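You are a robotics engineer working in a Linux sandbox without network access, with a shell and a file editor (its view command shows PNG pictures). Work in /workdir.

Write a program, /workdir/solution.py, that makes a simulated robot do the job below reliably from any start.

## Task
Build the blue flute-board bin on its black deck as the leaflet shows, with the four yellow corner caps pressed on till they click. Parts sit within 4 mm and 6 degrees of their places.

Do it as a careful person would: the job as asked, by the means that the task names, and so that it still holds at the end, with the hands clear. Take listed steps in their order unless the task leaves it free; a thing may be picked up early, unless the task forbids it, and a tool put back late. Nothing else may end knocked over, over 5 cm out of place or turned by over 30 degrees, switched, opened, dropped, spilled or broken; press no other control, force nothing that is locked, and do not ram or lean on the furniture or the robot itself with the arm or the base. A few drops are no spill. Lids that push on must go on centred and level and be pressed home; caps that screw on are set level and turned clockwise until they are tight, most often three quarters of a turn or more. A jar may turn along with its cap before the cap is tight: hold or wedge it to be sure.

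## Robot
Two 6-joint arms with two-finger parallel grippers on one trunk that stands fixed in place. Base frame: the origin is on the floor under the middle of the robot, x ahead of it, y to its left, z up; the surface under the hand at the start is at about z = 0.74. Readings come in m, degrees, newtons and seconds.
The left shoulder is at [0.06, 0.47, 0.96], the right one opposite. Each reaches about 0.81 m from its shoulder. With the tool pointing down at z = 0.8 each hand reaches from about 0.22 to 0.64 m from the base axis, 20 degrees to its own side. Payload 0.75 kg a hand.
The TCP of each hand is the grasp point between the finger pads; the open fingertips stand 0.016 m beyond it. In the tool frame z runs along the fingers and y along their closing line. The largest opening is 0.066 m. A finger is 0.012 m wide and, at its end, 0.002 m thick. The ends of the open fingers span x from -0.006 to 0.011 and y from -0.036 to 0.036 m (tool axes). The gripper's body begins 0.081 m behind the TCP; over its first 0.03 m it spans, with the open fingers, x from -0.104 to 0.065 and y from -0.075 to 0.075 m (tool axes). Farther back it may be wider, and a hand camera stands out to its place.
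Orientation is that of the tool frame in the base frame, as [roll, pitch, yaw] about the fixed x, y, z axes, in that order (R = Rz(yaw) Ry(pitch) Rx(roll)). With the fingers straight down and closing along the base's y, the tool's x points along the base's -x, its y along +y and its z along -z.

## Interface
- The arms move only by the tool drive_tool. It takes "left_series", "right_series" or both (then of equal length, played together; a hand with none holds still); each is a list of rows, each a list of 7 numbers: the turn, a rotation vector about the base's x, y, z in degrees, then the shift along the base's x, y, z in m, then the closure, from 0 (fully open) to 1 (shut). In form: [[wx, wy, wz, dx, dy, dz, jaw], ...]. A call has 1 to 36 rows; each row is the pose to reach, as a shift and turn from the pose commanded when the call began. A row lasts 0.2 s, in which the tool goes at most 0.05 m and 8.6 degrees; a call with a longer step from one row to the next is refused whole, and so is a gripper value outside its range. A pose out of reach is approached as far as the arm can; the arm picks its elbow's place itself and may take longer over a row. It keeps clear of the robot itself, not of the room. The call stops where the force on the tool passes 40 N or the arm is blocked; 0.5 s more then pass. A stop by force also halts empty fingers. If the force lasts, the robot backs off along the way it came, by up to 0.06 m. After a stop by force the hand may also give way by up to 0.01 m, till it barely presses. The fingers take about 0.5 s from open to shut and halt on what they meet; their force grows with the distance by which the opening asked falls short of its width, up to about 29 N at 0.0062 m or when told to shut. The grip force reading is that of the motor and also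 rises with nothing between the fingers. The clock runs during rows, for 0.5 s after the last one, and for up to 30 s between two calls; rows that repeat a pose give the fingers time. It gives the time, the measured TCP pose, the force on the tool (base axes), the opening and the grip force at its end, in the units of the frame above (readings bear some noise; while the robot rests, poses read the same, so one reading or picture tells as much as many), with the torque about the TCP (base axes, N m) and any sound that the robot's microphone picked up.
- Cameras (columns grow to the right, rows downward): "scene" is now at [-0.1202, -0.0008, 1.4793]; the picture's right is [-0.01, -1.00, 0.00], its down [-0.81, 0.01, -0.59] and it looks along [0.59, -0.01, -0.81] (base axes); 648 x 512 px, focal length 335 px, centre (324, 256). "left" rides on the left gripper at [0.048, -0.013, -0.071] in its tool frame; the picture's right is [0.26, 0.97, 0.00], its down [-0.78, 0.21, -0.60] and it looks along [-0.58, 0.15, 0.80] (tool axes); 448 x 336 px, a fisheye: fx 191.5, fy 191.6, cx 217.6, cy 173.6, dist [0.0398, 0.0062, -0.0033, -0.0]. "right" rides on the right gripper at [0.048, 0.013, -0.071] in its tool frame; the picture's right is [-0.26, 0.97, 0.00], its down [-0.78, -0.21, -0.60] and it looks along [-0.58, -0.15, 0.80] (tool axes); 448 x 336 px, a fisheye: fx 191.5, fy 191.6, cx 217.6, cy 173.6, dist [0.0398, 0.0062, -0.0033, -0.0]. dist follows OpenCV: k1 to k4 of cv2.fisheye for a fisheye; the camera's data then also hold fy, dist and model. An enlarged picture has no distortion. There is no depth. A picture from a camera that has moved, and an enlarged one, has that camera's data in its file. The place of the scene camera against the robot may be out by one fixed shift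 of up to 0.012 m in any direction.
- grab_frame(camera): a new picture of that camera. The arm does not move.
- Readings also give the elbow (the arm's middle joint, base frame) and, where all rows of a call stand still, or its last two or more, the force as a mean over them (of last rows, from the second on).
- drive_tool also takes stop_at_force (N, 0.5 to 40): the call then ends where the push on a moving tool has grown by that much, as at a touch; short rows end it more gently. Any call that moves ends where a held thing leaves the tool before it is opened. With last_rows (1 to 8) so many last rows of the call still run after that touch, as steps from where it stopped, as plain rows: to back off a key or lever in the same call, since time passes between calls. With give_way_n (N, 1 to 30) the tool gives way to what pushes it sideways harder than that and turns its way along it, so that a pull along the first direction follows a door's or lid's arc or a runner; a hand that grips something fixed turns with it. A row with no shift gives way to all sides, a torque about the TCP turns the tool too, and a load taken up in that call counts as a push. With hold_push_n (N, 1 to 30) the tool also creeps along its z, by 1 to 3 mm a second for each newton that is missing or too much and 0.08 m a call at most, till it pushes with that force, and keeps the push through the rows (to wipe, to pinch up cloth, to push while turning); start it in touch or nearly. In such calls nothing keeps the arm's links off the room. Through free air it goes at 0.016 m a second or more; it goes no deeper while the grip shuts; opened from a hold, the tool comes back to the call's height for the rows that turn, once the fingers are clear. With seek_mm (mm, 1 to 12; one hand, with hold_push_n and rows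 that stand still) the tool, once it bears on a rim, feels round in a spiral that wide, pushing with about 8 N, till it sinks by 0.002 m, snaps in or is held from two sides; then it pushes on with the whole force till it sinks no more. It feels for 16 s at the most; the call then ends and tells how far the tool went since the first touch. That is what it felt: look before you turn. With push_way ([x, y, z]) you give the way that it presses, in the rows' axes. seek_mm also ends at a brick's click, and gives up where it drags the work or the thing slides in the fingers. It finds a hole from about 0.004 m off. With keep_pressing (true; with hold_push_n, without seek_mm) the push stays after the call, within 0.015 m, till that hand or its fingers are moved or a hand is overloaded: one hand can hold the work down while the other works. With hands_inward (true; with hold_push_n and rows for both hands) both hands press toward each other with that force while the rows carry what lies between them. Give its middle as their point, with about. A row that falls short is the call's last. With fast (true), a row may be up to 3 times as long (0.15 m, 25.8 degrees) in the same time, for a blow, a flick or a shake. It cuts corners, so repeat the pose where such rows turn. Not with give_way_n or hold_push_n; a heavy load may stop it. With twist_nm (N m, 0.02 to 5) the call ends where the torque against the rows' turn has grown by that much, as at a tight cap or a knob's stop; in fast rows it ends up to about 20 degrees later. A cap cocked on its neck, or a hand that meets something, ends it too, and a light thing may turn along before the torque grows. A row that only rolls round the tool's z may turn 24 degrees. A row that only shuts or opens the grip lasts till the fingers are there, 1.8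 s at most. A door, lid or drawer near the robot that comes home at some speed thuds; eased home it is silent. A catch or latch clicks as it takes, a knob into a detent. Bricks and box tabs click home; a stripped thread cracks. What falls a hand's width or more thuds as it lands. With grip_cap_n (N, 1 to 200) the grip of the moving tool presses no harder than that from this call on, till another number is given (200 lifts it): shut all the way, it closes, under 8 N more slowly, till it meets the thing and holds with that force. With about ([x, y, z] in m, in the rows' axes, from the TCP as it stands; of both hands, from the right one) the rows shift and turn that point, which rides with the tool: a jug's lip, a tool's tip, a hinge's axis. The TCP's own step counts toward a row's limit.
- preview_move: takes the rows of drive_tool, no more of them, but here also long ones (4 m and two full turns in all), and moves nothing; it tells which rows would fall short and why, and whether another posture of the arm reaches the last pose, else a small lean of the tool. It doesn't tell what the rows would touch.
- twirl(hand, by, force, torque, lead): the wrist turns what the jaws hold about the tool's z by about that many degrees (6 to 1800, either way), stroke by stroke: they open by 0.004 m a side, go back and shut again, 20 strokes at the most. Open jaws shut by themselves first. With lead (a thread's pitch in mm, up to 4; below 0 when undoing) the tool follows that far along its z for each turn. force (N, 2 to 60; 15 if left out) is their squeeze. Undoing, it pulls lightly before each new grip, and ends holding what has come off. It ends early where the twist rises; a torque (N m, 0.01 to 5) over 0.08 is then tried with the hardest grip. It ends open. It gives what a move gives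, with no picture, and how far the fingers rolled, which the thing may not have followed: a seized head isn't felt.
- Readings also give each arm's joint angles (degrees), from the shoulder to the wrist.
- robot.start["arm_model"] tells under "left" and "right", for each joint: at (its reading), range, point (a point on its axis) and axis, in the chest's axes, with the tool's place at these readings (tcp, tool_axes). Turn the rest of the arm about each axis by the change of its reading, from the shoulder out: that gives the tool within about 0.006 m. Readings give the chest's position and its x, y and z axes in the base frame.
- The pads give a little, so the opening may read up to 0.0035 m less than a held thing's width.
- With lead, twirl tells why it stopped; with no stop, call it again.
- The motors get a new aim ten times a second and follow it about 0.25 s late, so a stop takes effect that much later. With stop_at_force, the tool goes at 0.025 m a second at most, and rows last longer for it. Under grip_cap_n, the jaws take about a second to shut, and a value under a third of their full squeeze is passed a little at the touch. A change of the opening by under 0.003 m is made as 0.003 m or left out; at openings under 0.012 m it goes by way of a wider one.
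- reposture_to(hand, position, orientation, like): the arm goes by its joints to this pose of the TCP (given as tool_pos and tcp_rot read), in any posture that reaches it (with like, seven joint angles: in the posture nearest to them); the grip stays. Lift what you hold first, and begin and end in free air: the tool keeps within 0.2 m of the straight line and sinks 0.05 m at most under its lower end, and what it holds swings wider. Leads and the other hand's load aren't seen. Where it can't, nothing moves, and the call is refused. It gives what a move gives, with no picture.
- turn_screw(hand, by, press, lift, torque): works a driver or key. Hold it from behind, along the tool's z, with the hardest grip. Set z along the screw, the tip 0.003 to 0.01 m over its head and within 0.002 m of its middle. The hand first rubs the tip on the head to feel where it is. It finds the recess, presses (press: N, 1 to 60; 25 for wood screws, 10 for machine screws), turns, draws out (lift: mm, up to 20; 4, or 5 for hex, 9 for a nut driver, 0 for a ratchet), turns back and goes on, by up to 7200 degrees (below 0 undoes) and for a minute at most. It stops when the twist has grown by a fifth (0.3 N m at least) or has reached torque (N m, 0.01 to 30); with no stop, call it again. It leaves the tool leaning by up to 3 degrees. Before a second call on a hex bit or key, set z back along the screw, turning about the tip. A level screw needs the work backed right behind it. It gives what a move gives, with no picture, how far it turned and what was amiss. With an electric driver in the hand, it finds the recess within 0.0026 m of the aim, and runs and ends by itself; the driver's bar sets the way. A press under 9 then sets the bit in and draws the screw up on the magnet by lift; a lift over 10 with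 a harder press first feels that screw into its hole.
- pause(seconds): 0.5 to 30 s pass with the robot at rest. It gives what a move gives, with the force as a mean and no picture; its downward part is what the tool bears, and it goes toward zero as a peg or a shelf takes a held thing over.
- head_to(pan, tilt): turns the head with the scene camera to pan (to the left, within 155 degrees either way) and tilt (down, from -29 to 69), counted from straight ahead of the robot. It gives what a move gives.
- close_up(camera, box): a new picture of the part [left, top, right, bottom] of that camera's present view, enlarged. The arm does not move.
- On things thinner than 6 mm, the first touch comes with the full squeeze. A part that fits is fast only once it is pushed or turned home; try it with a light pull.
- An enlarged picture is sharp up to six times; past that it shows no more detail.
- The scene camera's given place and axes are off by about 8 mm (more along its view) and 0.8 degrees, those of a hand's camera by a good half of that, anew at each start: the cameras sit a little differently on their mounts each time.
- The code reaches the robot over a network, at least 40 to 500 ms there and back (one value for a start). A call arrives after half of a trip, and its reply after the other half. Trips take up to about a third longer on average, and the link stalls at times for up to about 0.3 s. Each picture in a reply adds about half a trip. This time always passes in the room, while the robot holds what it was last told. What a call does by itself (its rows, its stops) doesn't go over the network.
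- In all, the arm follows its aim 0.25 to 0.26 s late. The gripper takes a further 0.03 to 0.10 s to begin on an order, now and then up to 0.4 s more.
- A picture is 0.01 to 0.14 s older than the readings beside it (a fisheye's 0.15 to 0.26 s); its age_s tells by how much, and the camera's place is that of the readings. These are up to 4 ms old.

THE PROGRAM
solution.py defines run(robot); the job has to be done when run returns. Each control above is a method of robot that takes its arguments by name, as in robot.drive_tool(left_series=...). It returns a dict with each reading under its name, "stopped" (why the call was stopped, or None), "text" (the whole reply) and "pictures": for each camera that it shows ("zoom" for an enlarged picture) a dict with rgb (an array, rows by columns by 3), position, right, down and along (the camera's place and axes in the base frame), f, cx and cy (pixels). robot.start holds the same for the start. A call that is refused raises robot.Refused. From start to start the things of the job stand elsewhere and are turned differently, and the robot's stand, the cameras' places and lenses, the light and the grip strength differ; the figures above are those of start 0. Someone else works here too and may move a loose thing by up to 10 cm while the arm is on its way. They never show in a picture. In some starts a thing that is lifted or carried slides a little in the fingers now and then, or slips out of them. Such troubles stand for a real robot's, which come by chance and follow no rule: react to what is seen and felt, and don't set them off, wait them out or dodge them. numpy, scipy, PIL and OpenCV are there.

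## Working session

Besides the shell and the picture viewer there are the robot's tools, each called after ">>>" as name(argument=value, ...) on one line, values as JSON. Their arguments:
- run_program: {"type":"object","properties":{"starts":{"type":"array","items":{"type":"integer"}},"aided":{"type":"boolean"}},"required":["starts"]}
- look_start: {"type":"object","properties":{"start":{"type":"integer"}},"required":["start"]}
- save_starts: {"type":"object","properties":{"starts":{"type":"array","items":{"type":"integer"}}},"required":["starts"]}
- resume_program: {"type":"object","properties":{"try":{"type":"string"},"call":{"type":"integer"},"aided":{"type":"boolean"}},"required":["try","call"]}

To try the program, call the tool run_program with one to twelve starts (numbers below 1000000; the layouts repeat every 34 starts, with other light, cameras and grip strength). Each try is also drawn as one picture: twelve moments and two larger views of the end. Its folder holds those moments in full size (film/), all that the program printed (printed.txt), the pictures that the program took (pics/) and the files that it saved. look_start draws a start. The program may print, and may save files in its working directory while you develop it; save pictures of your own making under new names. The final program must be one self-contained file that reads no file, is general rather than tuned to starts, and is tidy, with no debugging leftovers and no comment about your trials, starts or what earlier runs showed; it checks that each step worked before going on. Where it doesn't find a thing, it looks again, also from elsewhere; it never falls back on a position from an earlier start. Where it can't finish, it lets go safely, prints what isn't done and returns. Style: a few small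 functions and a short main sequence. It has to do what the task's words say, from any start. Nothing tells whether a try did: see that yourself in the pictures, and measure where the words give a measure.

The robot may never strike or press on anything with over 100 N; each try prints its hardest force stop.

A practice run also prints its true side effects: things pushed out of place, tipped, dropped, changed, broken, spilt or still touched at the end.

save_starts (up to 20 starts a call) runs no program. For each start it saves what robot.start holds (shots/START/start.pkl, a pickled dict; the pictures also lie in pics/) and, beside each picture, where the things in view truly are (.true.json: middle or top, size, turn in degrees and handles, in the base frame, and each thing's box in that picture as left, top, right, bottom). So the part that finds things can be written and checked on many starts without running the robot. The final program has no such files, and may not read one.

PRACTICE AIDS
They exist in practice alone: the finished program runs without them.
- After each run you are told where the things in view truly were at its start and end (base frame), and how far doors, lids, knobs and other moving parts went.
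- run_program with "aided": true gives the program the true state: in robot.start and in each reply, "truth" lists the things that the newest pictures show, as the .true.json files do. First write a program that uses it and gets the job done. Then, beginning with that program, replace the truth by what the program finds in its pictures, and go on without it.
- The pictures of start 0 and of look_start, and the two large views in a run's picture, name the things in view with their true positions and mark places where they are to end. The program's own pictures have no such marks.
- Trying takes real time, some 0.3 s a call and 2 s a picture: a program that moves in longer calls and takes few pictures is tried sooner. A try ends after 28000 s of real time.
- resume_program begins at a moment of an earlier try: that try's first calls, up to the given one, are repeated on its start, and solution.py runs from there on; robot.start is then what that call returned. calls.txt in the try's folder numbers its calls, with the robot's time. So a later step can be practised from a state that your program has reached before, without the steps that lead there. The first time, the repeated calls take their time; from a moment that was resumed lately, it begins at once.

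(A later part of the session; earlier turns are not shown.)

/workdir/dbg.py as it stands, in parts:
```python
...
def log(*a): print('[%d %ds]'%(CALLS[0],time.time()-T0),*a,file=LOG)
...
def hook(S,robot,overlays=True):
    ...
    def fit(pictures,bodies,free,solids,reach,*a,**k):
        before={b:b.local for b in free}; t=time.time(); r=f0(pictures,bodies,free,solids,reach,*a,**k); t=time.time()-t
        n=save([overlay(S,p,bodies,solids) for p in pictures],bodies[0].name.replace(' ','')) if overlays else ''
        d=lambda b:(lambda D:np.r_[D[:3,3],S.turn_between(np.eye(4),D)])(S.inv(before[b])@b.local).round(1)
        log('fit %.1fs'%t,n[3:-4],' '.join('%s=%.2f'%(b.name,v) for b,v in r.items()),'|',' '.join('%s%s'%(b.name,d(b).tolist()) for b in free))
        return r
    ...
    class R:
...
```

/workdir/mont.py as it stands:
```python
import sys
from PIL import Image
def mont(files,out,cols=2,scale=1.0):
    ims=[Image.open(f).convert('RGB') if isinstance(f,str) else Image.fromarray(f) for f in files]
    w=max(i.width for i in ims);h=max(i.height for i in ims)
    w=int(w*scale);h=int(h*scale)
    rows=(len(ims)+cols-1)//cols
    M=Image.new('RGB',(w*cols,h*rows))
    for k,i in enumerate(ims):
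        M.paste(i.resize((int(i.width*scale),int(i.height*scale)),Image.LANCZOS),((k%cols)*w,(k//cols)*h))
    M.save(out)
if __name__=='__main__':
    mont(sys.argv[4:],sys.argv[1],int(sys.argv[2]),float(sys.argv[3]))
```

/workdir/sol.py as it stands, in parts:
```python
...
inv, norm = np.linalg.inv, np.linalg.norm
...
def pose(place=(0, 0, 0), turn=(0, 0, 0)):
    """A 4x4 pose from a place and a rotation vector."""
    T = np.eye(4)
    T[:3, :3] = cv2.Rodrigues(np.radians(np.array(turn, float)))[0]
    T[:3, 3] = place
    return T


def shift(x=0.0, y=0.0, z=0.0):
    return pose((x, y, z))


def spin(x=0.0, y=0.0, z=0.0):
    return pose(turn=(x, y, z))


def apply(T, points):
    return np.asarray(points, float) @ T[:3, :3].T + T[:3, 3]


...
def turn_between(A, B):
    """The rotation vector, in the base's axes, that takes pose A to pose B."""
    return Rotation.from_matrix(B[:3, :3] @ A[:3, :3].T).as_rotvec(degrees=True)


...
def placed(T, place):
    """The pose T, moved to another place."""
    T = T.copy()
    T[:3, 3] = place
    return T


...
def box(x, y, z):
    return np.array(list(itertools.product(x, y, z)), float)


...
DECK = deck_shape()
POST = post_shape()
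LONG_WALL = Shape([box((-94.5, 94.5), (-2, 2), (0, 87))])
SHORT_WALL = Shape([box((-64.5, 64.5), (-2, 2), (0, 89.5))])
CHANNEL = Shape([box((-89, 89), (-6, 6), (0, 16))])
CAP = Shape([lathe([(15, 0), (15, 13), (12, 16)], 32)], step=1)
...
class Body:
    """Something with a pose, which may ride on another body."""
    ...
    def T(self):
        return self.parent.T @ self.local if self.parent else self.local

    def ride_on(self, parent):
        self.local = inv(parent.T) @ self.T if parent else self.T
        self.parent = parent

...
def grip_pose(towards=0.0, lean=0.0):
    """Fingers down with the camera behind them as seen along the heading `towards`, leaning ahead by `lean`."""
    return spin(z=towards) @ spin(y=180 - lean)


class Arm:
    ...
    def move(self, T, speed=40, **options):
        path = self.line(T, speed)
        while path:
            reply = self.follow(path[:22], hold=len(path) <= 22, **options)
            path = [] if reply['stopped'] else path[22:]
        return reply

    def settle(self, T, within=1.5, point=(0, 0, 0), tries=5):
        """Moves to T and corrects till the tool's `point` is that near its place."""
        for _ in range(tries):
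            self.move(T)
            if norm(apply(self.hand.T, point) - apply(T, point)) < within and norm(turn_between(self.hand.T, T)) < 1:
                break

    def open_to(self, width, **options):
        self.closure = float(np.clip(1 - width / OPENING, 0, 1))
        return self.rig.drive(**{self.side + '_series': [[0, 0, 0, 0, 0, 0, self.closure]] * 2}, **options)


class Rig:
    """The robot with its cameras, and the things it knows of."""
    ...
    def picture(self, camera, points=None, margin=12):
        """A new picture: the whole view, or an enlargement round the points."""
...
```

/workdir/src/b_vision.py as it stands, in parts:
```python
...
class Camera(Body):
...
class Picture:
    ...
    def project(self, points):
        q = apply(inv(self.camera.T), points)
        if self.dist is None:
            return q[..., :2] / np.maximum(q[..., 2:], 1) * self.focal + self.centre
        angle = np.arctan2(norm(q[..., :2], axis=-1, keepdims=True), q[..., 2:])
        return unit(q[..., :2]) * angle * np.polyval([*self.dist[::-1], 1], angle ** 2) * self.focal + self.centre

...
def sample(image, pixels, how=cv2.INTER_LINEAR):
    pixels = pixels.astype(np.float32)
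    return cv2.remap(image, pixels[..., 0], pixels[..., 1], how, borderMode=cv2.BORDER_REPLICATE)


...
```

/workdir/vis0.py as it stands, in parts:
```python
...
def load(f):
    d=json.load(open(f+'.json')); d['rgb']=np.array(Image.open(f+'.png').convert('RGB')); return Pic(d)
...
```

View /workdir/v/m.png

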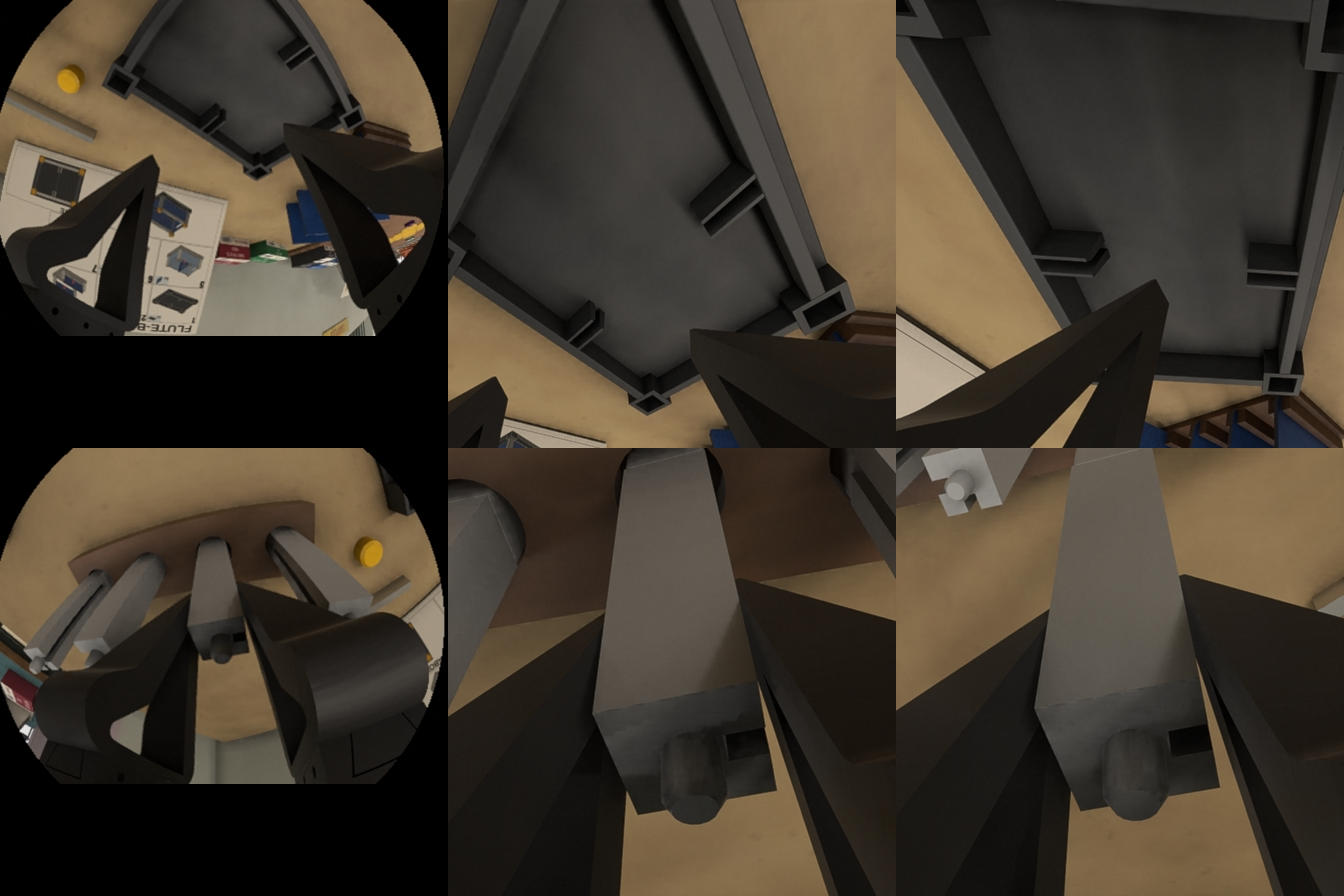

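```bash
cd /workdir && cat > xp.py <<'EOF'
"""experiment helpers"""
import sys; sys.path.insert(0,'/workdir')
import numpy as np, sol as S, dbg
from sol import *
from dbg import log
def v6(T): return np.r_[T[:3,3],turn_between(np.eye(4),T)].round(2)
KINDS={'bin deck':('deck',DECK,'black'),'grooved':('post',POST,'grey'),'long bin':('long',LONG_WALL,'blue'),'short bin':('short',SHORT_WALL,'blue'),'edge chan':('channel',CHANNEL,'grey'),'corner cap':('cap',CAP,'yellow')}
def from_truth(rig,truth):
    out={}
    for t in truth:
        for k,(n,sh,c) in KINDS.items():
            if t['name'].startswith(k):
                b=Body(n,sh,c,pose((t['centre'][0]*1000,t['centre'][1]*1000,t['foot_top_z'][0]*1000),(0,0,t['yaw'])))
                out.setdefault(n,[]).append(b); rig.things.append(b)
    return out
MOUNT=[4,4,4,.3,.3,.3]
def begin(robot):
    robot=dbg.hook(S,robot); rig=Rig(robot)
    for a in rig.arms: rig.fit([a.camera.first],a.fingers,{a.camera:MOUNT},12)
    return robot,rig
def park(arm):
    s=np.sign(arm.shoulder[1]); arm.move(placed(grip_pose(-20*s),(280,500*s,1080)))
def truth(rig):
    rig.picture(rig.scene); return rig.robot.truth
def show_truth(rig,*names):
    for t in truth(rig):
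        if any(n in t['name'] for n in names): log('   truth',t['name'][:14],t['centre'],t['yaw'],t.get('tilt'),t['foot_top_z'])
def pts(body,box_=None): return apply(body.T,body.shape.corners if box_ is None else box_)
EOF
cat > solution.py <<'EOF'
import sys; sys.path.insert(0,'/workdir')
from xp import *
def run(robot):
    robot,rig=begin(robot); R=rig.right
    park(rig.left); park(R)
    W=from_truth(rig,truth(rig)); deck=W['deck'][0]; posts=sorted(W['post'],key=lambda b:-b.T[1,3]); post=posts[0]
    log([v6(p.T) for p in posts],v6(deck.T))
    # grasp: closing across the row
    G=shift(z=100)@grip_pose(90,0)
    R.open_to(40)
    R.move(shift(z=70)@post.T@G)
    sh=rig.fit([rig.picture(R.camera)],posts,{R.hand:[10,10,10,5,5,5]},25)
    R.settle(shift(z=45)@post.T@G)
    for k in range(2):
        sh=rig.fit([rig.picture(R.camera),rig.picture(R.camera,pts(post))],[post],{R.hand:[3,3,3,1,1,1]},5)
        log('hand in post',v6(inv(post.T@G)@R.hand.T))
        R.settle(post.T@G,1)
    sh=rig.fit([rig.picture(R.camera),rig.picture(R.camera,pts(post))],[post],{R.hand:[3,3,3,1,1,1]},3)
    log('hand in post',v6(inv(post.T@G)@R.hand.T))
    R.open_to(0); log('opening',R.opening)
    post.ride_on(R.hand)
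    R.move(shift(z=60)@R.hand.T,speed=12)
    foot=box((-10,10),(-10,10),(0,22))
    sh=rig.fit([rig.picture(R.camera),rig.picture(R.camera,pts(post,foot),20)],[post],{post:[3,3,3,2,2,2]},6)
    log('post in hand',v6(post.local))
    seat=shift(-100,70,5.3)@spin(z=-90)
    goal=lambda D:deck.T@seat@D@inv(post.local)
    R.move(shift(z=40)@R.hand.T)
    R.move(goal(shift(z=70)))
    sh=rig.fit([rig.picture(R.camera)],[deck],{R.hand:[10,10,10,3,3,3]},20)
    def measure(tag):
        pics=[rig.picture(R.camera),rig.picture(R.camera,np.vstack([pts(post,foot),apply(deck.T@seat,box((-20,20),(-20,20),(0,25)))]),10)]
        rig.fit(pics,[deck,post],{R.hand:[3,3,3,1,1,1],post:[1,1,1,.5,.5,.5]},3)
        log(tag,'post in seat',v6(inv(deck.T@seat)@post.T),'in hand',v6(post.local),'F',R.force)
    R.settle(goal(shift(z=40)))
    measure('above')
    R.settle(goal(shift(z=28)),1)
    measure('near')
    for dx,dy in [(0,0),(1,0),(0,1),(2,0),(0,-2),(-1.5,1.5)]:
        R.settle(goal(shift(dx,dy,z=40)),1)
        R.move(goal(shift(dx,dy,z=26)),speed=3)
        measure('before %s %s'%(dx,dy))
        R.move(goal(shift(dx,dy,z=12)),speed=2,stop_at_force=15)
        measure('pushed')
        show_truth(rig,'deck')
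        R.move(shift(z=25)@R.hand.T,speed=5)
        measure('lifted')
EOF
```

```text
(no output)
```

>>> run_program(starts=[2], aided=true)

```text
start 2: the program ran to its end; ended at 104 s after 125 calls; force stops 0; side effects: fb post0 is still touched; picture: runs/013_start2/film.png
truly, at the start (base frame, m): bin deck middle [0.449, 0.019, 0.754], turned 85.0 degrees; grooved corner post middle [0.48, -0.224, 0.806], turned -119.0 degrees; grooved corner post middle [0.454, -0.272, 0.806], turned -29.0 degrees; grooved corner post middle [0.427, -0.32, 0.806], turned -119.0 degrees; grooved corner post middle [0.4, -0.368, 0.806], turned -29.0 degrees; long bin wall middle [0.485, 0.31, 0.791], turned -58.0 degrees; edge channel middle [0.621, -0.188, 0.748], turned -91.0 degrees; long bin wall middle [0.527, 0.337, 0.791], turned -58.0 degrees; edge channel middle [0.241, -0.347, 0.748], turned 97.0 degrees; short bin wall middle [0.358, 0.23, 0.793], turned -58.0 degrees; short bin wall middle [0.401, 0.256, 0.793], turned -58.0 degrees; short bin wall middle [0.443, 0.283, 0.793], turned -58.0 degrees; corner cap middle [0.548, -0.147, 0.748], turned -173.0 degrees; corner cap middle [0.225, -0.071, 0.748], turned -163.0 degrees; corner cap middle [0.289, -0.131, 0.748], turned 161.0 degrees; corner cap middle [0.37, -0.141, 0.748], turned -24.0 degrees
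truly, at the end (base frame, m): bin deck middle [0.439, 0.013, 0.754], turned 84.0 degrees; grooved corner post middle [0.361, -0.077, 0.843], turned -5.0 degrees; grooved corner post middle [0.454, -0.272, 0.806], turned -29.0 degrees; grooved corner post middle [0.427, -0.32, 0.806], turned -119.0 degrees; grooved corner post middle [0.4, -0.368, 0.806], turned -29.0 degrees; long bin wall middle [0.485, 0.31, 0.791], turned -58.0 degrees; edge channel middle [0.621, -0.188, 0.748], turned -91.0 degrees; long bin wall middle [0.527, 0.337, 0.791], turned -58.0 degrees; edge channel middle [0.241, -0.347, 0.748], turned 97.0 degrees; short bin wall middle [0.358, 0.23, 0.793], turned -58.0 degrees; short bin wall middle [0.401, 0.256, 0.793], turned -58.0 degrees; short bin wall middle [0.443, 0.283, 0.793], turned -58.0 degrees; corner cap middle [0.548, -0.147, 0.748], turned -173.0 degrees; corner cap middle [0.225, -0.071, 0.748], turned -163.0 degrees; corner cap middle [0.289, -0.131, 0.748], turned 161.0 degrees; corner cap middle [0.37, -0.141, 0.748], turned -24.0 degrees
```

```bash
cd /workdir && cat runs/013_start2/log.txt | cut -c1-220; ls runs/013_start2/ov
```

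```text
[0 0s] fit 0.1s 0000_0_finger finger=0.63 finger=0.66 | left[1.5, 3.8, -12.1, -0.1, 0.0, 0.1]
[0 0s] fit 0.1s 0000_1_finger finger=0.65 finger=0.81 | right[-1.0, -0.8, 5.4, 0.1, 0.1, -0.1]
[3 4s] [array([ 480., -224.,  746.,   -0.,   -0., -119.]), array([ 454., -272.,  746.,    0.,    0.,  -29.]), array([ 427., -320.,  746.,   -0.,   -0., -119.]), array([ 400., -368.,  746.,    0.,    0.,  -29.])] [449.  1
[6 6s] fit 0.2s 0006_2_post post=0.63 post=0.80 post=0.76 post=0.75 | right hand[0.1, 2.4, 1.9, 1.4, -4.0, -2.2]
[11 9s] fit 0.2s 0011_3_post post=0.89 | right hand[1.7, -0.4, 0.6, -0.2, 0.0, -0.5]
[11 9s] hand in post [  2.18  -1.13 -43.54  -0.1    0.2   -0.48]
[16 13s] fit 0.2s 0016_4_post post=0.75 | right hand[-0.4, -0.1, -0.0, -0.1, 0.2, -1.4]
[16 13s] hand in post [-0.21 -0.35 -0.74 -0.2   0.11 -1.37]
[21 15s] fit 0.1s 0021_5_post post=0.67 | right hand[0.6, 0.3, -0.6, 0.1, -0.1, 1.0]
[21 15s] hand in post [ 0.66 -0.18 -0.17 -0.1  -0.15  1.15]
[22 16s] opening 19.0
[25 19s] fit 0.1s 0025_6_post post=0.75 | post[0.3, 0.4, 0.4, 0.3, -0.1, 0.5]
[25 19s] post in hand [  -0.97    0.06   99.97 -125.37  128.78   -0.09]
[28 25s] fit 0.1s 0028_7_deck deck=0.92 | right hand[-0.6, -3.2, 0.8, -0.1, 0.6, 0.8]
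[33 29s] fit 0.2s 0033_8_deck deck=0.84 post=0.58 | right hand[-0.1, 0.3, 0.2, -0.1, -0.0, -0.4] post[-0.2, -0.1, 0.2, -0.0, 0.2, -0.9]
[33 29s] above post in seat [-0.07  1.4  40.97  0.28  0.07 -0.88] in hand [  -0.84    0.24   99.81 -126.44  127.91   -0.27] F [ 2.3  2.  -5. ]
[38 33s] fit 0.2s 0038_9_deck deck=0.82 post=0.58 | right hand[-0.2, -0.0, 0.2, 0.0, 0.1, -0.2] post[0.0, -0.0, -0.1, -0.0, -0.0, -0.1]
[38 33s] near post in seat [-0.73  0.38 27.35 -0.22  0.15 -0.05] in hand [  -0.84    0.19   99.9  -126.59  127.77   -0.23] F [ 4.4  5.3 -3.9]
[46 39s] fit 0.2s 0046_10_deck deck=0.80 post=0.60 | right hand[0.2, -0.2, -0.2, -0.0, -0.3, -0.1] post[-0.0, -0.2, -0.3, -0.2, 0.0, -0.2]
[46 39s] before 0 0 post in seat [-1.   -1.88 22.07 -0.2   0.14 -0.25] in hand [  -0.6     0.23  100.2   126.86 -127.6     0.  ] F [2.5 4.1 3.7]
[49 43s] fit 0.2s 0049_11_deck deck=0.79 post=0.67 | right hand[-2.2, -1.4, -0.2, -0.1, 0.1, 0.1] post[0.4, -0.8, -0.6, -0.6, -0.3, 0.4]
[49 43s] pushed post in seat [-0.36 -2.06  5.73 -1.26  0.2   0.02] in hand [   0.2    -0.21  100.79  126.33 -127.85   -0.97] F [1.1 2.9 3.7]
[50 44s]    truth bin deck [0.447, 0.017, 0.754] 85.0 0 [0.74, 0.768]
[53 47s] fit 0.2s 0053_12_deck deck=0.81 post=0.61 | right hand[-1.9, -1.2, 0.1, 0.1, -0.0, 0.3] post[-0.2, 1.2, 0.7, 0.8, 0.2, -0.4]
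[53 47s] lifted post in seat [ 0.3  -1.38 26.03 -0.83  0.41 -0.51] in hand [  -0.99    0.04  100.15 -126.82  127.47   -0.14] F [-1.1 -1.6 -6.7]
[61 54s] fit 0.2s 0061_13_deck deck=0.79 post=0.68 | right hand[0.1, 0.2, -0.3, -0.1, -0.1, -0.1] post[0.0, -0.0, -0.0, -0.0, 0.0, -0.1]
[61 54s] before 1 0 post in seat [ 0.43 -0.57 22.4  -0.07  0.21 -0.43] in hand [  -0.97    0.02  100.16 -126.94  127.37   -0.12] F [3.2 2.1 4. ]
[64 57s] fit 0.2s 0064_14_deck deck=0.78 post=0.73 | right hand[-0.5, 0.4, 0.1, 0.1, -0.0, -0.0] post[0.2, 0.1, -0.0, 0.0, -0.2, 0.4]
[64 57s] pushed post in seat [ 0.02 -0.77  8.53 -0.45 -0.2   0.13] in hand [  -1.07   -0.17  100.18 -126.43  127.67    0.02] F [1.8 2.1 4.3]
[65 58s]    truth bin deck [0.446, 0.015, 0.754] 85.0 0 [0.74, 0.768]
[68 61s] fit 0.2s 0068_15_deck deck=0.83 post=0.68 | right hand[-0.8, -0.1, -0.0, -0.0, 0.1, 0.3] post[-0.0, -0.1, 1.3, 0.5, -0.2, -1.0]
[68 61s] lifted post in seat [ 0.77 -0.47 31.35 -0.26 -0.43 -1.25] in hand [  -0.97   -0.14   98.87 -127.21  126.14   -0.28] F [ 0.7 -1.3 -7.8]
[76 67s] fit 0.2s 0076_16_deck deck=0.83 post=0.66 | right hand[0.6, -0.8, 0.2, 0.0, -0.0, -0.3] post[0.1, 0.1, 0.0, 0.0, -0.0, -0.0]
[76 67s] before 0 1 post in seat [-0.48 -0.75 22.25 -0.15  0.05  0.2 ] in hand [  -1.09   -0.23   98.83 -127.18  126.08   -0.28] F [ 0.2 -1.4  3.5]
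[79 71s] fit 0.2s 0079_17_deck deck=0.79 post=0.66 | right hand[0.4, -0.1, 0.0, 0.1, -0.1, -0.2] post[-0.1, -0.2, -0.3, -0.2, 0.1, -0.2]
[79 71s] pushed post in seat [-0.24 -0.82 11.63 -0.36  0.17 -0.06] in hand [  -0.86   -0.16   99.14 -127.57  126.     -0.13] F [-0.2 -1.8  5.9]
[80 71s]    truth bin deck [0.445, 0.015, 0.754] 85.0 0 [0.74, 0.768]
[83 74s] fit 0.2s 0083_18_deck deck=0.82 post=0.70 | right hand[0.1, -1.3, 0.1, 0.0, 0.1, 0.1] post[-0.0, 0.2, 0.2, 0.2, -0.0, 0.1]
[83 74s] lifted post in seat [ 1.76  0.84 35.01 -0.23  0.14  0.03] in hand [  -1.02   -0.14   98.96 -127.4   125.99   -0.29] F [-1.7 -2.4 -6.9]
[91 80s] fit 0.2s 0091_19_deck deck=0.82 post=0.69 | right hand[0.3, 0.1, -0.3, -0.1, 0.1, -0.1] post[-0.0, 0.0, 0.0, -0.0, 0.0, -0.0]
[91 80s] before 2 0 post in seat [ 0.79 -2.1  24.45 -0.    0.32  0.1 ] in hand [  -1.04   -0.14   98.93 -127.46  125.96   -0.3 ] F [3.2 2.7 4.5]
[94 83s] fit 0.2s 0094_20_deck deck=0.78 post=0.65 | right hand[-1.7, -0.7, 0.1, 0.0, -0.2, -0.0] post[-0.1, -0.0, -0.8, -0.4, 0.3, -0.2]
[94 83s] pushed post in seat [-0.43 -0.87  7.92 -0.68  0.78 -0.23] in hand [  -1.02   -0.02   99.7  -128.02  126.04   -0.2 ] F [2.5 2.  5.5]
[95 84s]    truth bin deck [0.443, 0.014, 0.754] 85.0 0 [0.74, 0.768]
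[98 87s] fit 0.2s 0098_21_deck deck=0.85 post=0.71 | right hand[-1.8, -1.0, -0.1, 0.0, 0.1, 0.4] post[0.3, 0.2, 0.6, 0.4, -0.4, 0.3]
[98 87s] lifted post in seat [-0.67  0.49 31.73 -0.92  0.28  0.16] in hand [  -1.21   -0.29   99.12 -127.28  126.     -0.26] F [-0.7 -2.  -7.4]
[106 93s] fit 0.2s 0106_22_deck deck=0.79 post=0.37 | right hand[0.2, 0.1, -0.2, -0.1, 0.0, -0.1] post[-0.1, -0.3, 1.6, 0.4, -0.3, -0.0]
[106 93s] before 0 -2 post in seat [-2.41 -4.6  26.06  0.35  0.2   0.3 ] in hand [  -0.91   -0.13   97.55 -126.95  125.63   -0.44] F [1.8 3.7 4.5]
[107 94s]   says ["stopped in row 4 (right hand): the force on the tool changed by as much as was asked; the commanded pose now lies on the row's line, as far along as the tool got"] | stopped: stopped in row 4 (right ha
[109 95s] fit 0.2s 0109_23_deck deck=0.77 post=0.35 | right hand[0.1, 0.1, 0.5, 0.1, -0.1, -0.1] post[-0.2, -0.3, 1.2, 0.3, -0.1, 0.1]
[109 95s] pushed post in seat [-2.06 -4.99 26.68  0.65 -0.12  0.47] in hand [  -0.62    0.07   96.37 -126.62  125.55   -0.56] F [-0.4 -0.1 -0.8]
[110 96s]    truth bin deck [0.442, 0.013, 0.754] 85.0 0 [0.74, 0.768]
[113 98s] fit 0.2s 0113_24_deck deck=0.85 post=0.39 | right hand[-0.8, -0.2, -0.4, 0.1, 0.3, 0.3] post[-0.8, 0.0, -0.3, -0.1, 0.7, -0.1]
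[113 98s] lifted post in seat [-2.98 -4.93 55.89  0.04  0.46  0.07] in hand [  -0.66    0.88   96.67 -127.08  125.85   -1.28] F [ 0.  -1.  -7.3]
[118 102s] fit 0.2s 0118_25_deck deck=0.81 post=0.68 | right hand[1.1, -0.0, 0.3, -0.1, -0.4, -0.3] post[1.1, 0.5, -2.0, -0.6, -0.3, 0.0]
[118 102s] before -1.5 1.5 post in seat [-0.41 -0.21 22.04 -0.41 -0.06  0.12] in hand [  -1.22   -0.22   98.61 -127.22  126.04   -0.31] F [4.2 3.5 4.7]
[121 105s] fit 0.1s 0121_26_deck deck=0.80 post=0.69 | right hand[-0.9, -2.1, 0.1, -0.1, -0.1, -0.3] post[-0.1, -0.2, -0.5, -0.2, 0.1, -0.2]
[121 105s] pushed post in seat [-0.25 -0.83 10.81 -0.76  0.3  -0.08] in hand [  -1.01   -0.16   99.14 -127.62  125.95   -0.15] F [ 2.3 -0.6  4.5]
[122 106s]    truth bin deck [0.44, 0.012, 0.754] 85.0 0 [0.74, 0.768]
[125 108s] fit 0.2s 0125_27_deck deck=0.83 post=0.71 | right hand[2.0, -1.6, -0.3, 0.1, 0.3, -0.2] post[0.0, 0.1, 0.1, 0.1, -0.0, -0.0]
[125 108s] lifted post in seat [ 0.55  0.64 38.6  -0.49  0.13  0.22] in hand [  -1.15   -0.19   99.05 -127.58  125.86   -0.29] F [-1.5 -1.6 -7. ]
0000_0_finger.jpg
0000_1_finger.jpg
0006_2_post.jpg
0011_3_post.jpg
0016_4_post.jpg
0021_5_post.jpg
0025_6_post.jpg
0028_7_deck.jpg
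0033_8_deck.jpg
0038_9_deck.jpg
0046_10_deck.jpg
0049_11_deck.jpg
0053_12_deck.jpg
0061_13_deck.jpg
0064_14_deck.jpg
0068_15_deck.jpg
0076_16_deck.jpg
0079_17_deck.jpg
0083_18_deck.jpg
0091_19_deck.jpg
0094_20_deck.jpg
0098_21_deck.jpg
0106_22_deck.jpg
0109_23_deck.jpg
0113_24_deck.jpg
0118_25_deck.jpg
0121_26_deck.jpg
0125_27_deck.jpg
```

```bash
cd /workdir && O=runs/013_start2/ov && python mont.py v/m.png 1 1.0 $O/0046_10_deck.jpg $O/0049_11_deck.jpg
```

```text
(no output)
```

View /workdir/v/m.png

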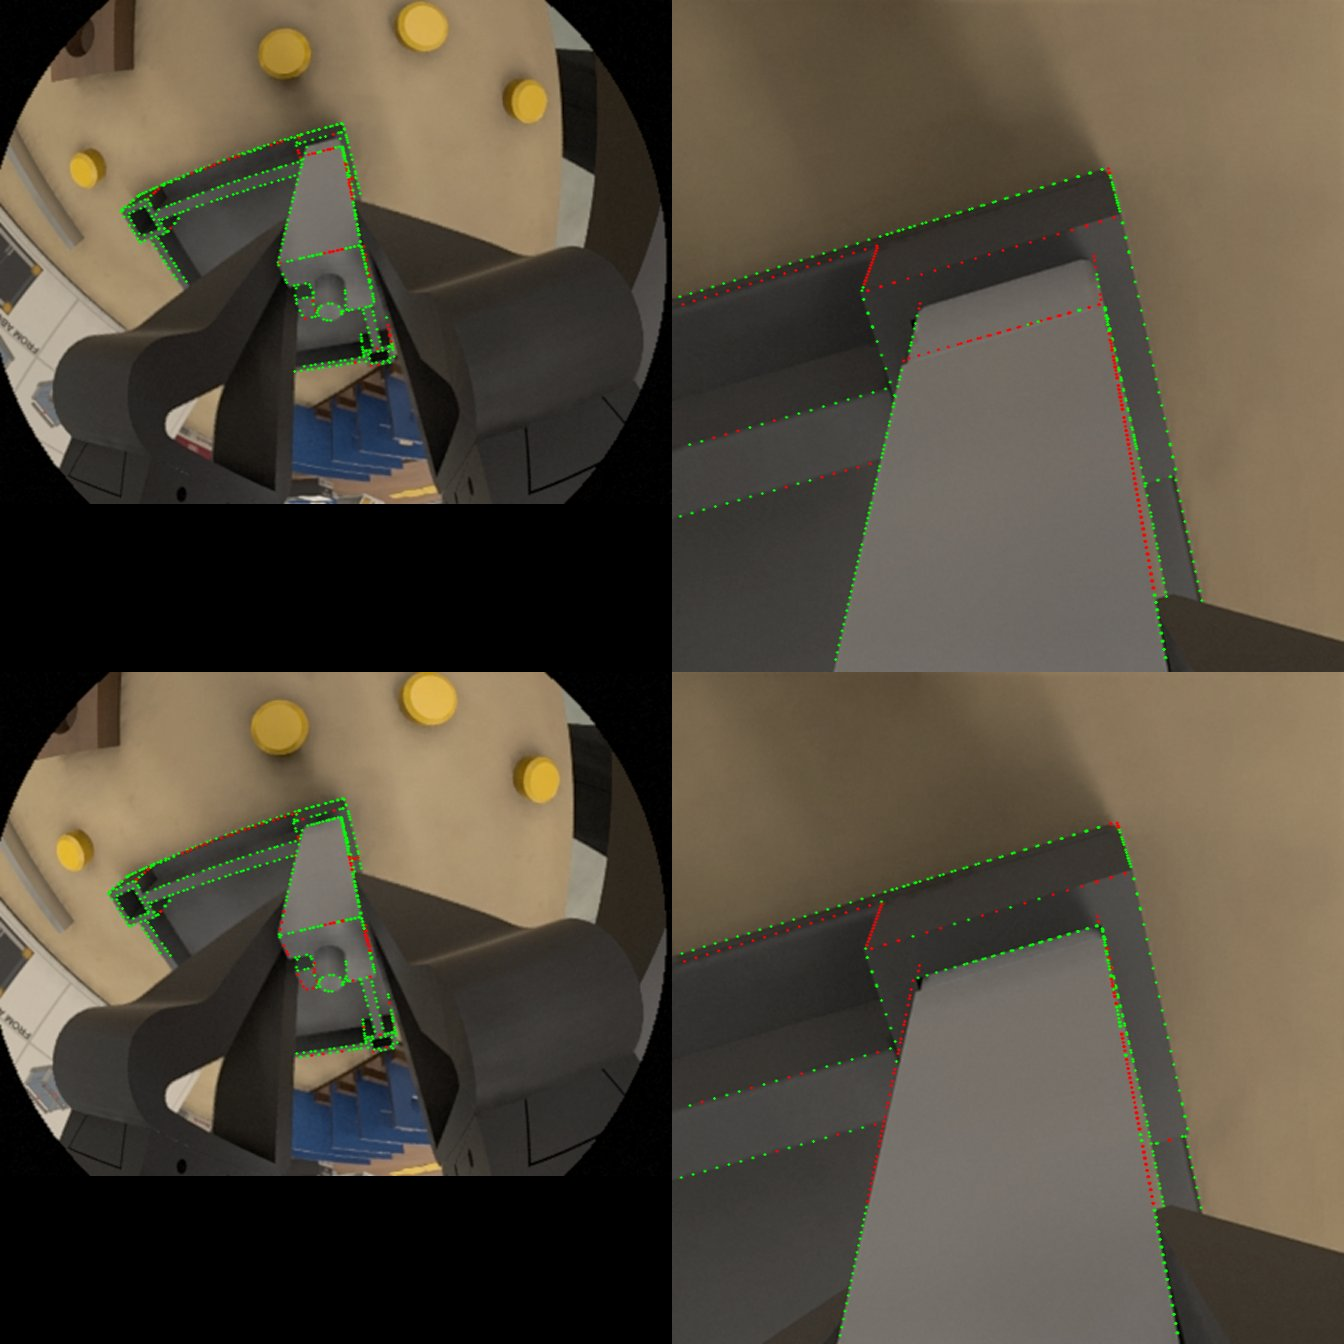

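```bash
cd /workdir && cat > topview.py <<'EOF'
import pickle,numpy as np,cv2,sys,sol as S
def top(s,res=2.5):
    st=pickle.load(open(f'shots/{s}/start.pkl','rb')); cam=S.Camera('scene',st['pictures']['scene'])
    X,Y=np.meshgrid(np.arange(1050,100,-res),np.arange(680,-680,-res),indexing='ij')
    px=cam.first.project(np.stack([X,Y,0*X+740],-1)); im=S.sample(cam.first.rgb,px,cv2.INTER_CUBIC).copy()
    for sy in (1,-1): cv2.circle(im,(int((680-470*sy)/res),int((1050-60)/res)),int(580/res),(0,255,0),1,cv2.LINE_AA)
    cv2.putText(im,str(s),(5,20),0,0.7,(255,255,255),2); return im
if __name__=='__main__':
    a=int(sys.argv[1]); ims=[top(s) for s in range(a,min(a+12,20))]
    while len(ims)%3: ims.append(ims[0]*0)
    cv2.imwrite(sys.argv[2],np.vstack([np.hstack(ims[i:i+3]) for i in range(0,len(ims),3)])[...,::-1])
EOF
python topview.py 0 v/a.png; python topview.py 12 v/b.png
```

```text
(no output)
```

View /workdir/v/a.png

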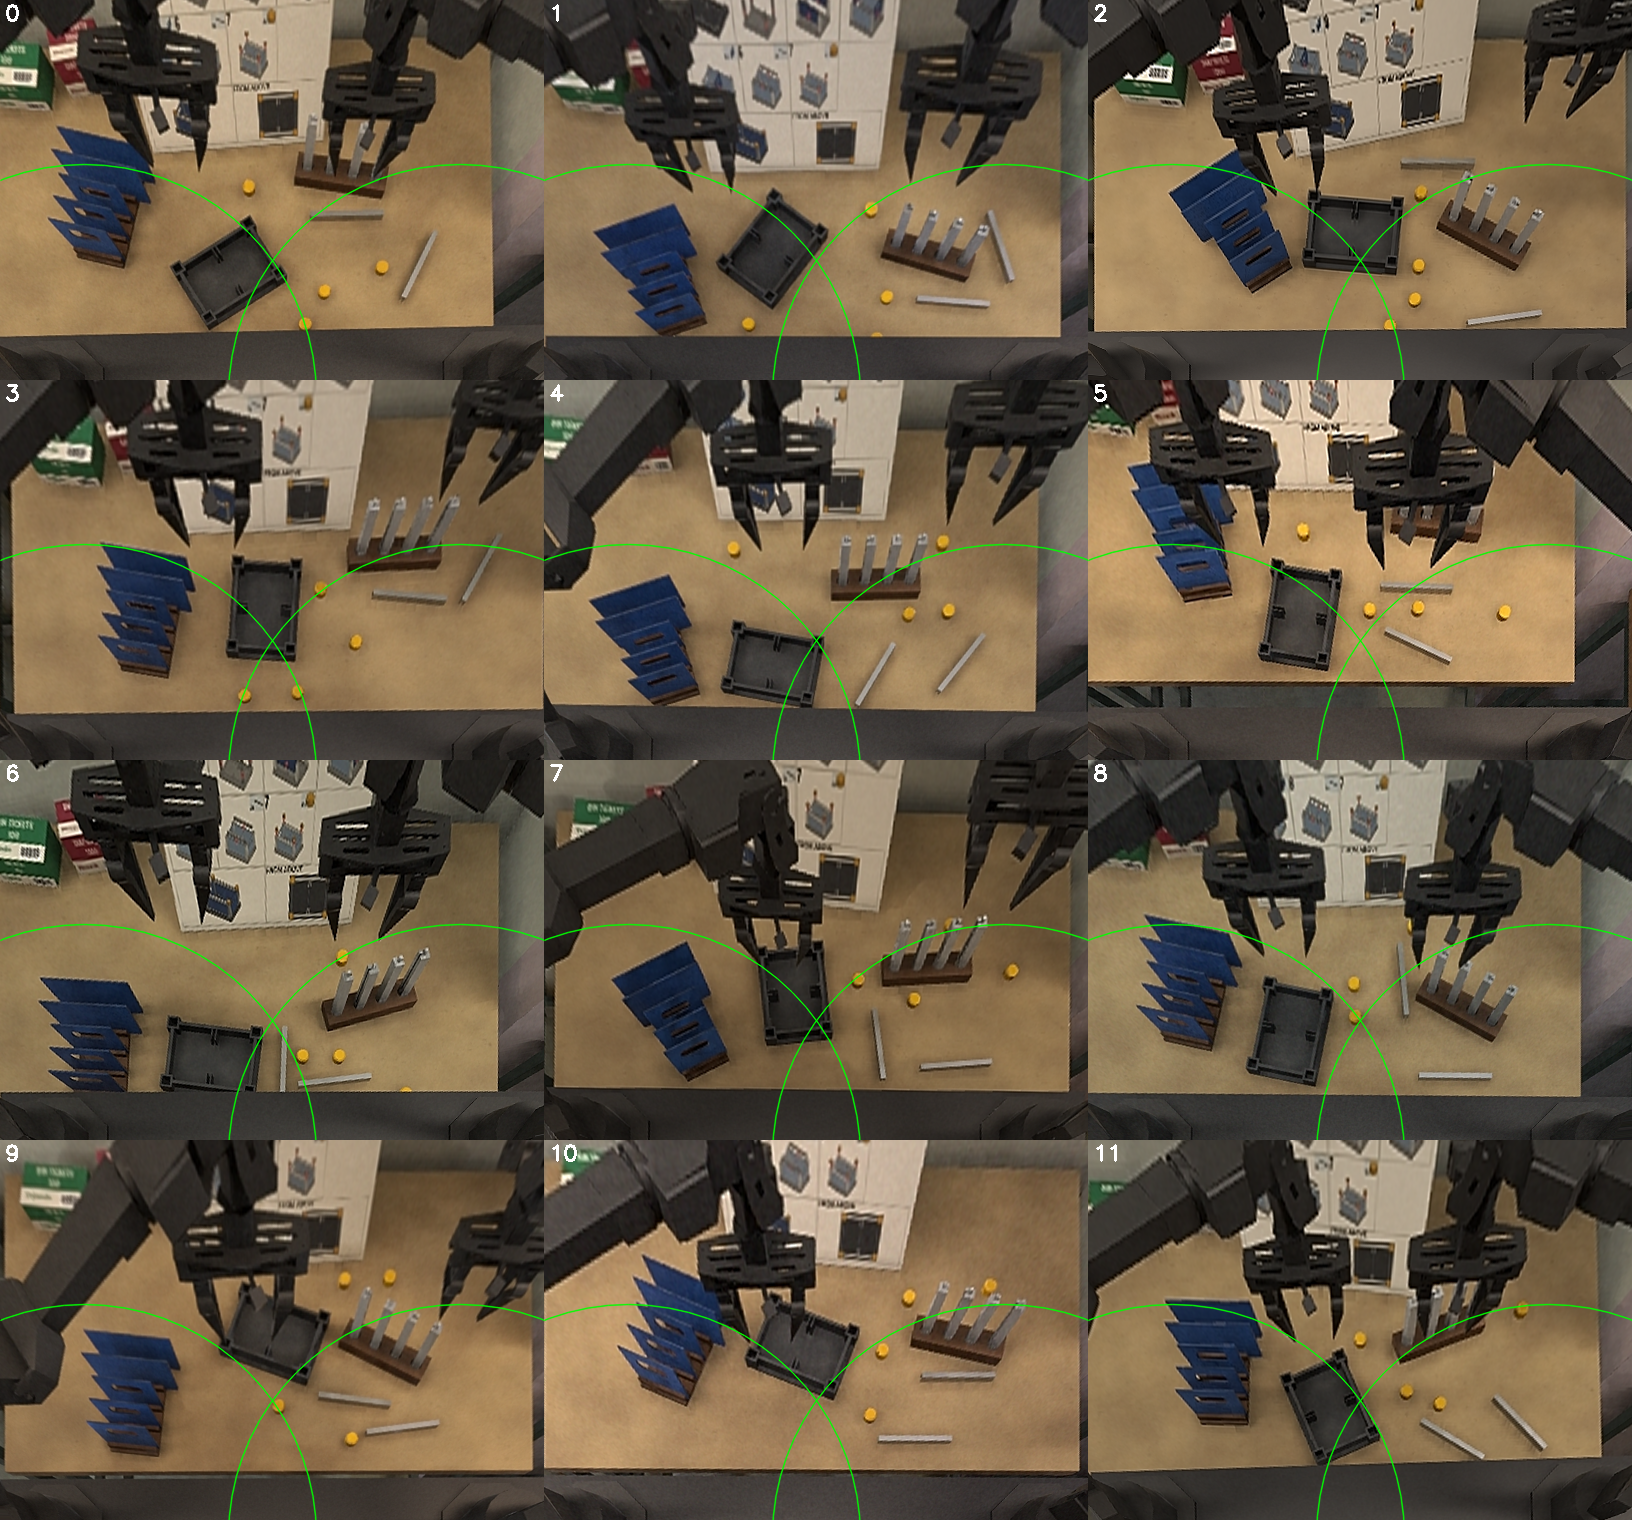

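View /workdir/v/b.png

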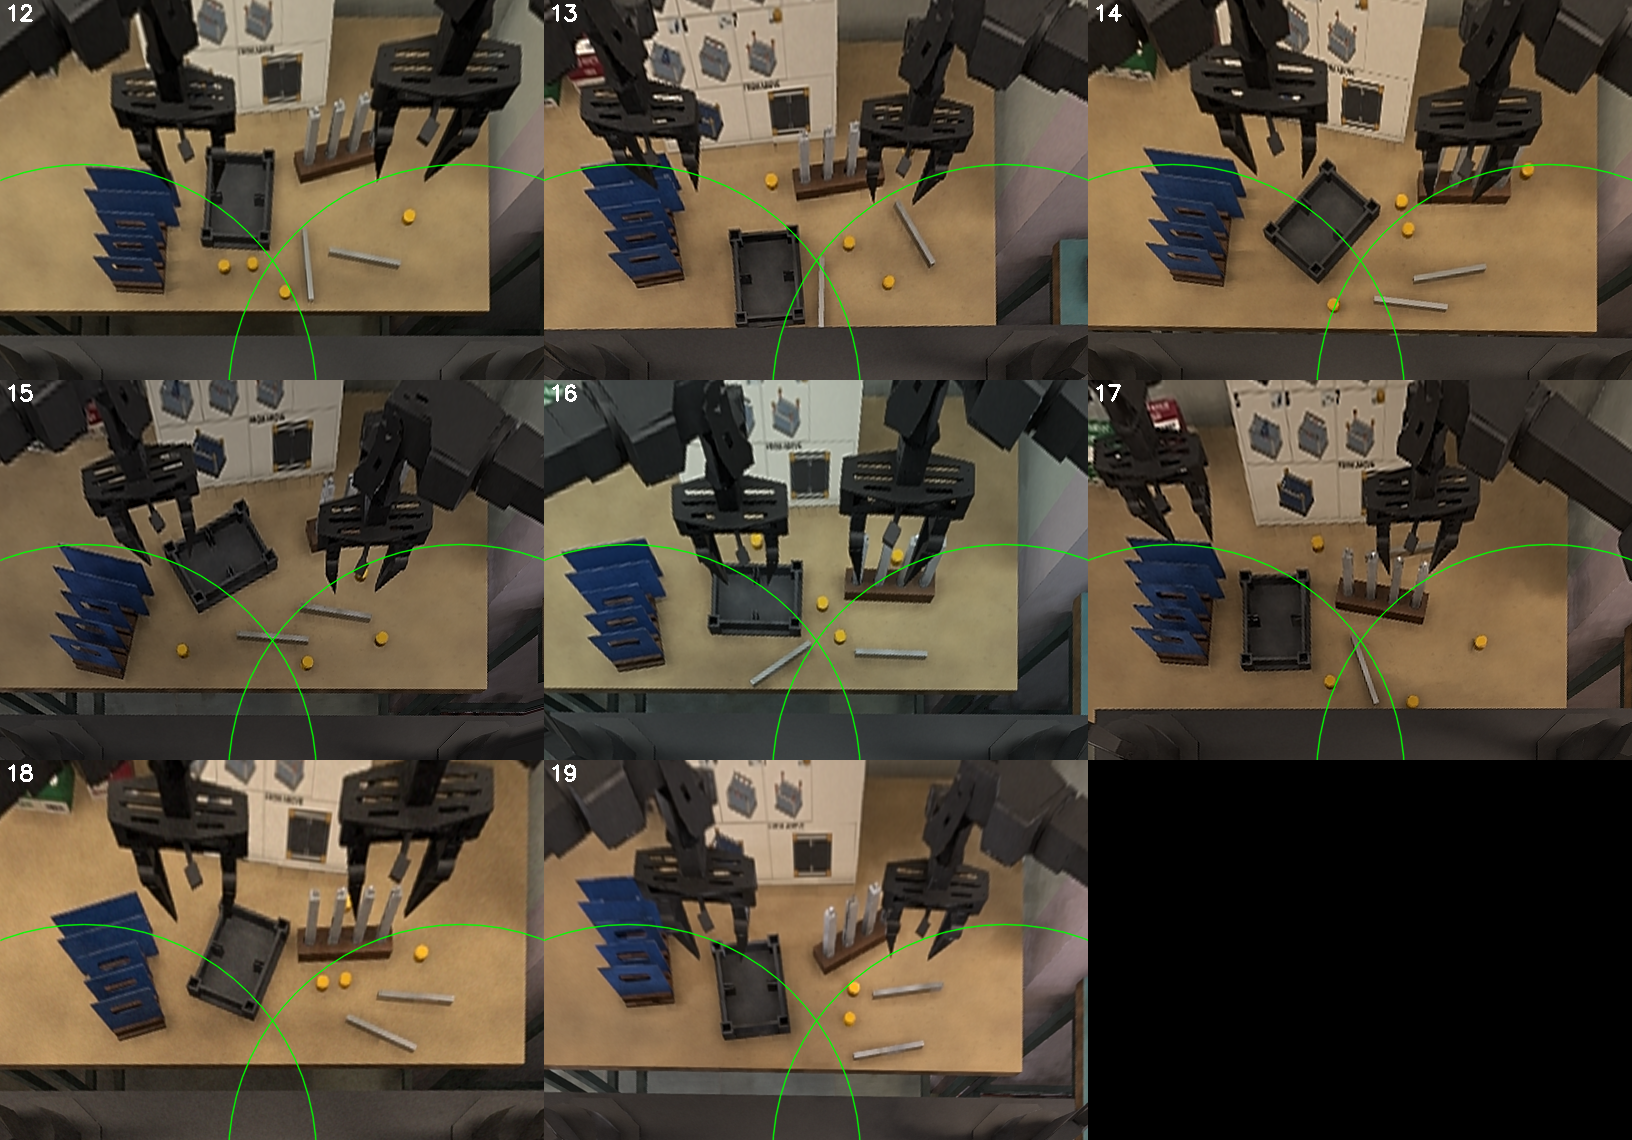

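```bash
cd /workdir && P=runs/006_start2/pics && python mont.py v/m.png 4 1.0 $P/102_zoom.png $P/109_zoom.png $P/065_zoom.png $P/069_zoom.png $P/074_zoom.png $P/144_zoom.png $P/151_zoom.png $P/185_zoom.png $P/192_zoom.png $P/176_zoom.png $P/181_zoom.png $P/140_zoom.png; python - <<'EOF'
import pickle
st=pickle.load(open('/workdir/shots/2/start.pkl','rb'))
print(st['arm_model']['right'])
EOF
```

```text
{'at': [19.8, 17.72, 0.0, 80.82, 0.11, 82.29, 19.67], 'range': [[-175.0, 175.0], [-104.0, 70.0], [0.0, 0.0], [2.0, 178.0], [-175.0, 175.0], [-105.0, 126.0], [-175.0, 175.0]], 'point': [[0.06, -0.47, -0.0481], [0.06, -0.47, 0.0], [0.06, -0.47, 0.0], [0.1993, -0.4199, 0.2676], [0.3854, -0.3529, 0.2379], [0.4784, -0.3194, 0.2231], [0.4769, -0.3197, 0.1184]], 'axis': [[0.0, 0.0, 1.0], [-0.3387, 0.9409, 0.0], [0.0, 0.0, 0.0], [-0.3387, 0.9409, 0.0], [0.9305, 0.3349, -0.1485], [-0.3384, 0.941, 0.0019], [-0.0142, -0.0031, -0.9999]], 'slides': [False, False, False, False, False, False, False], 'tcp': [0.4757, -0.32, 0.0234], 'tool_axes': [[-0.9999, -0.0012, 0.0135], [-0.0013, 1.0, -0.0031], [-0.0134, -0.0031, -0.9999]]}
```

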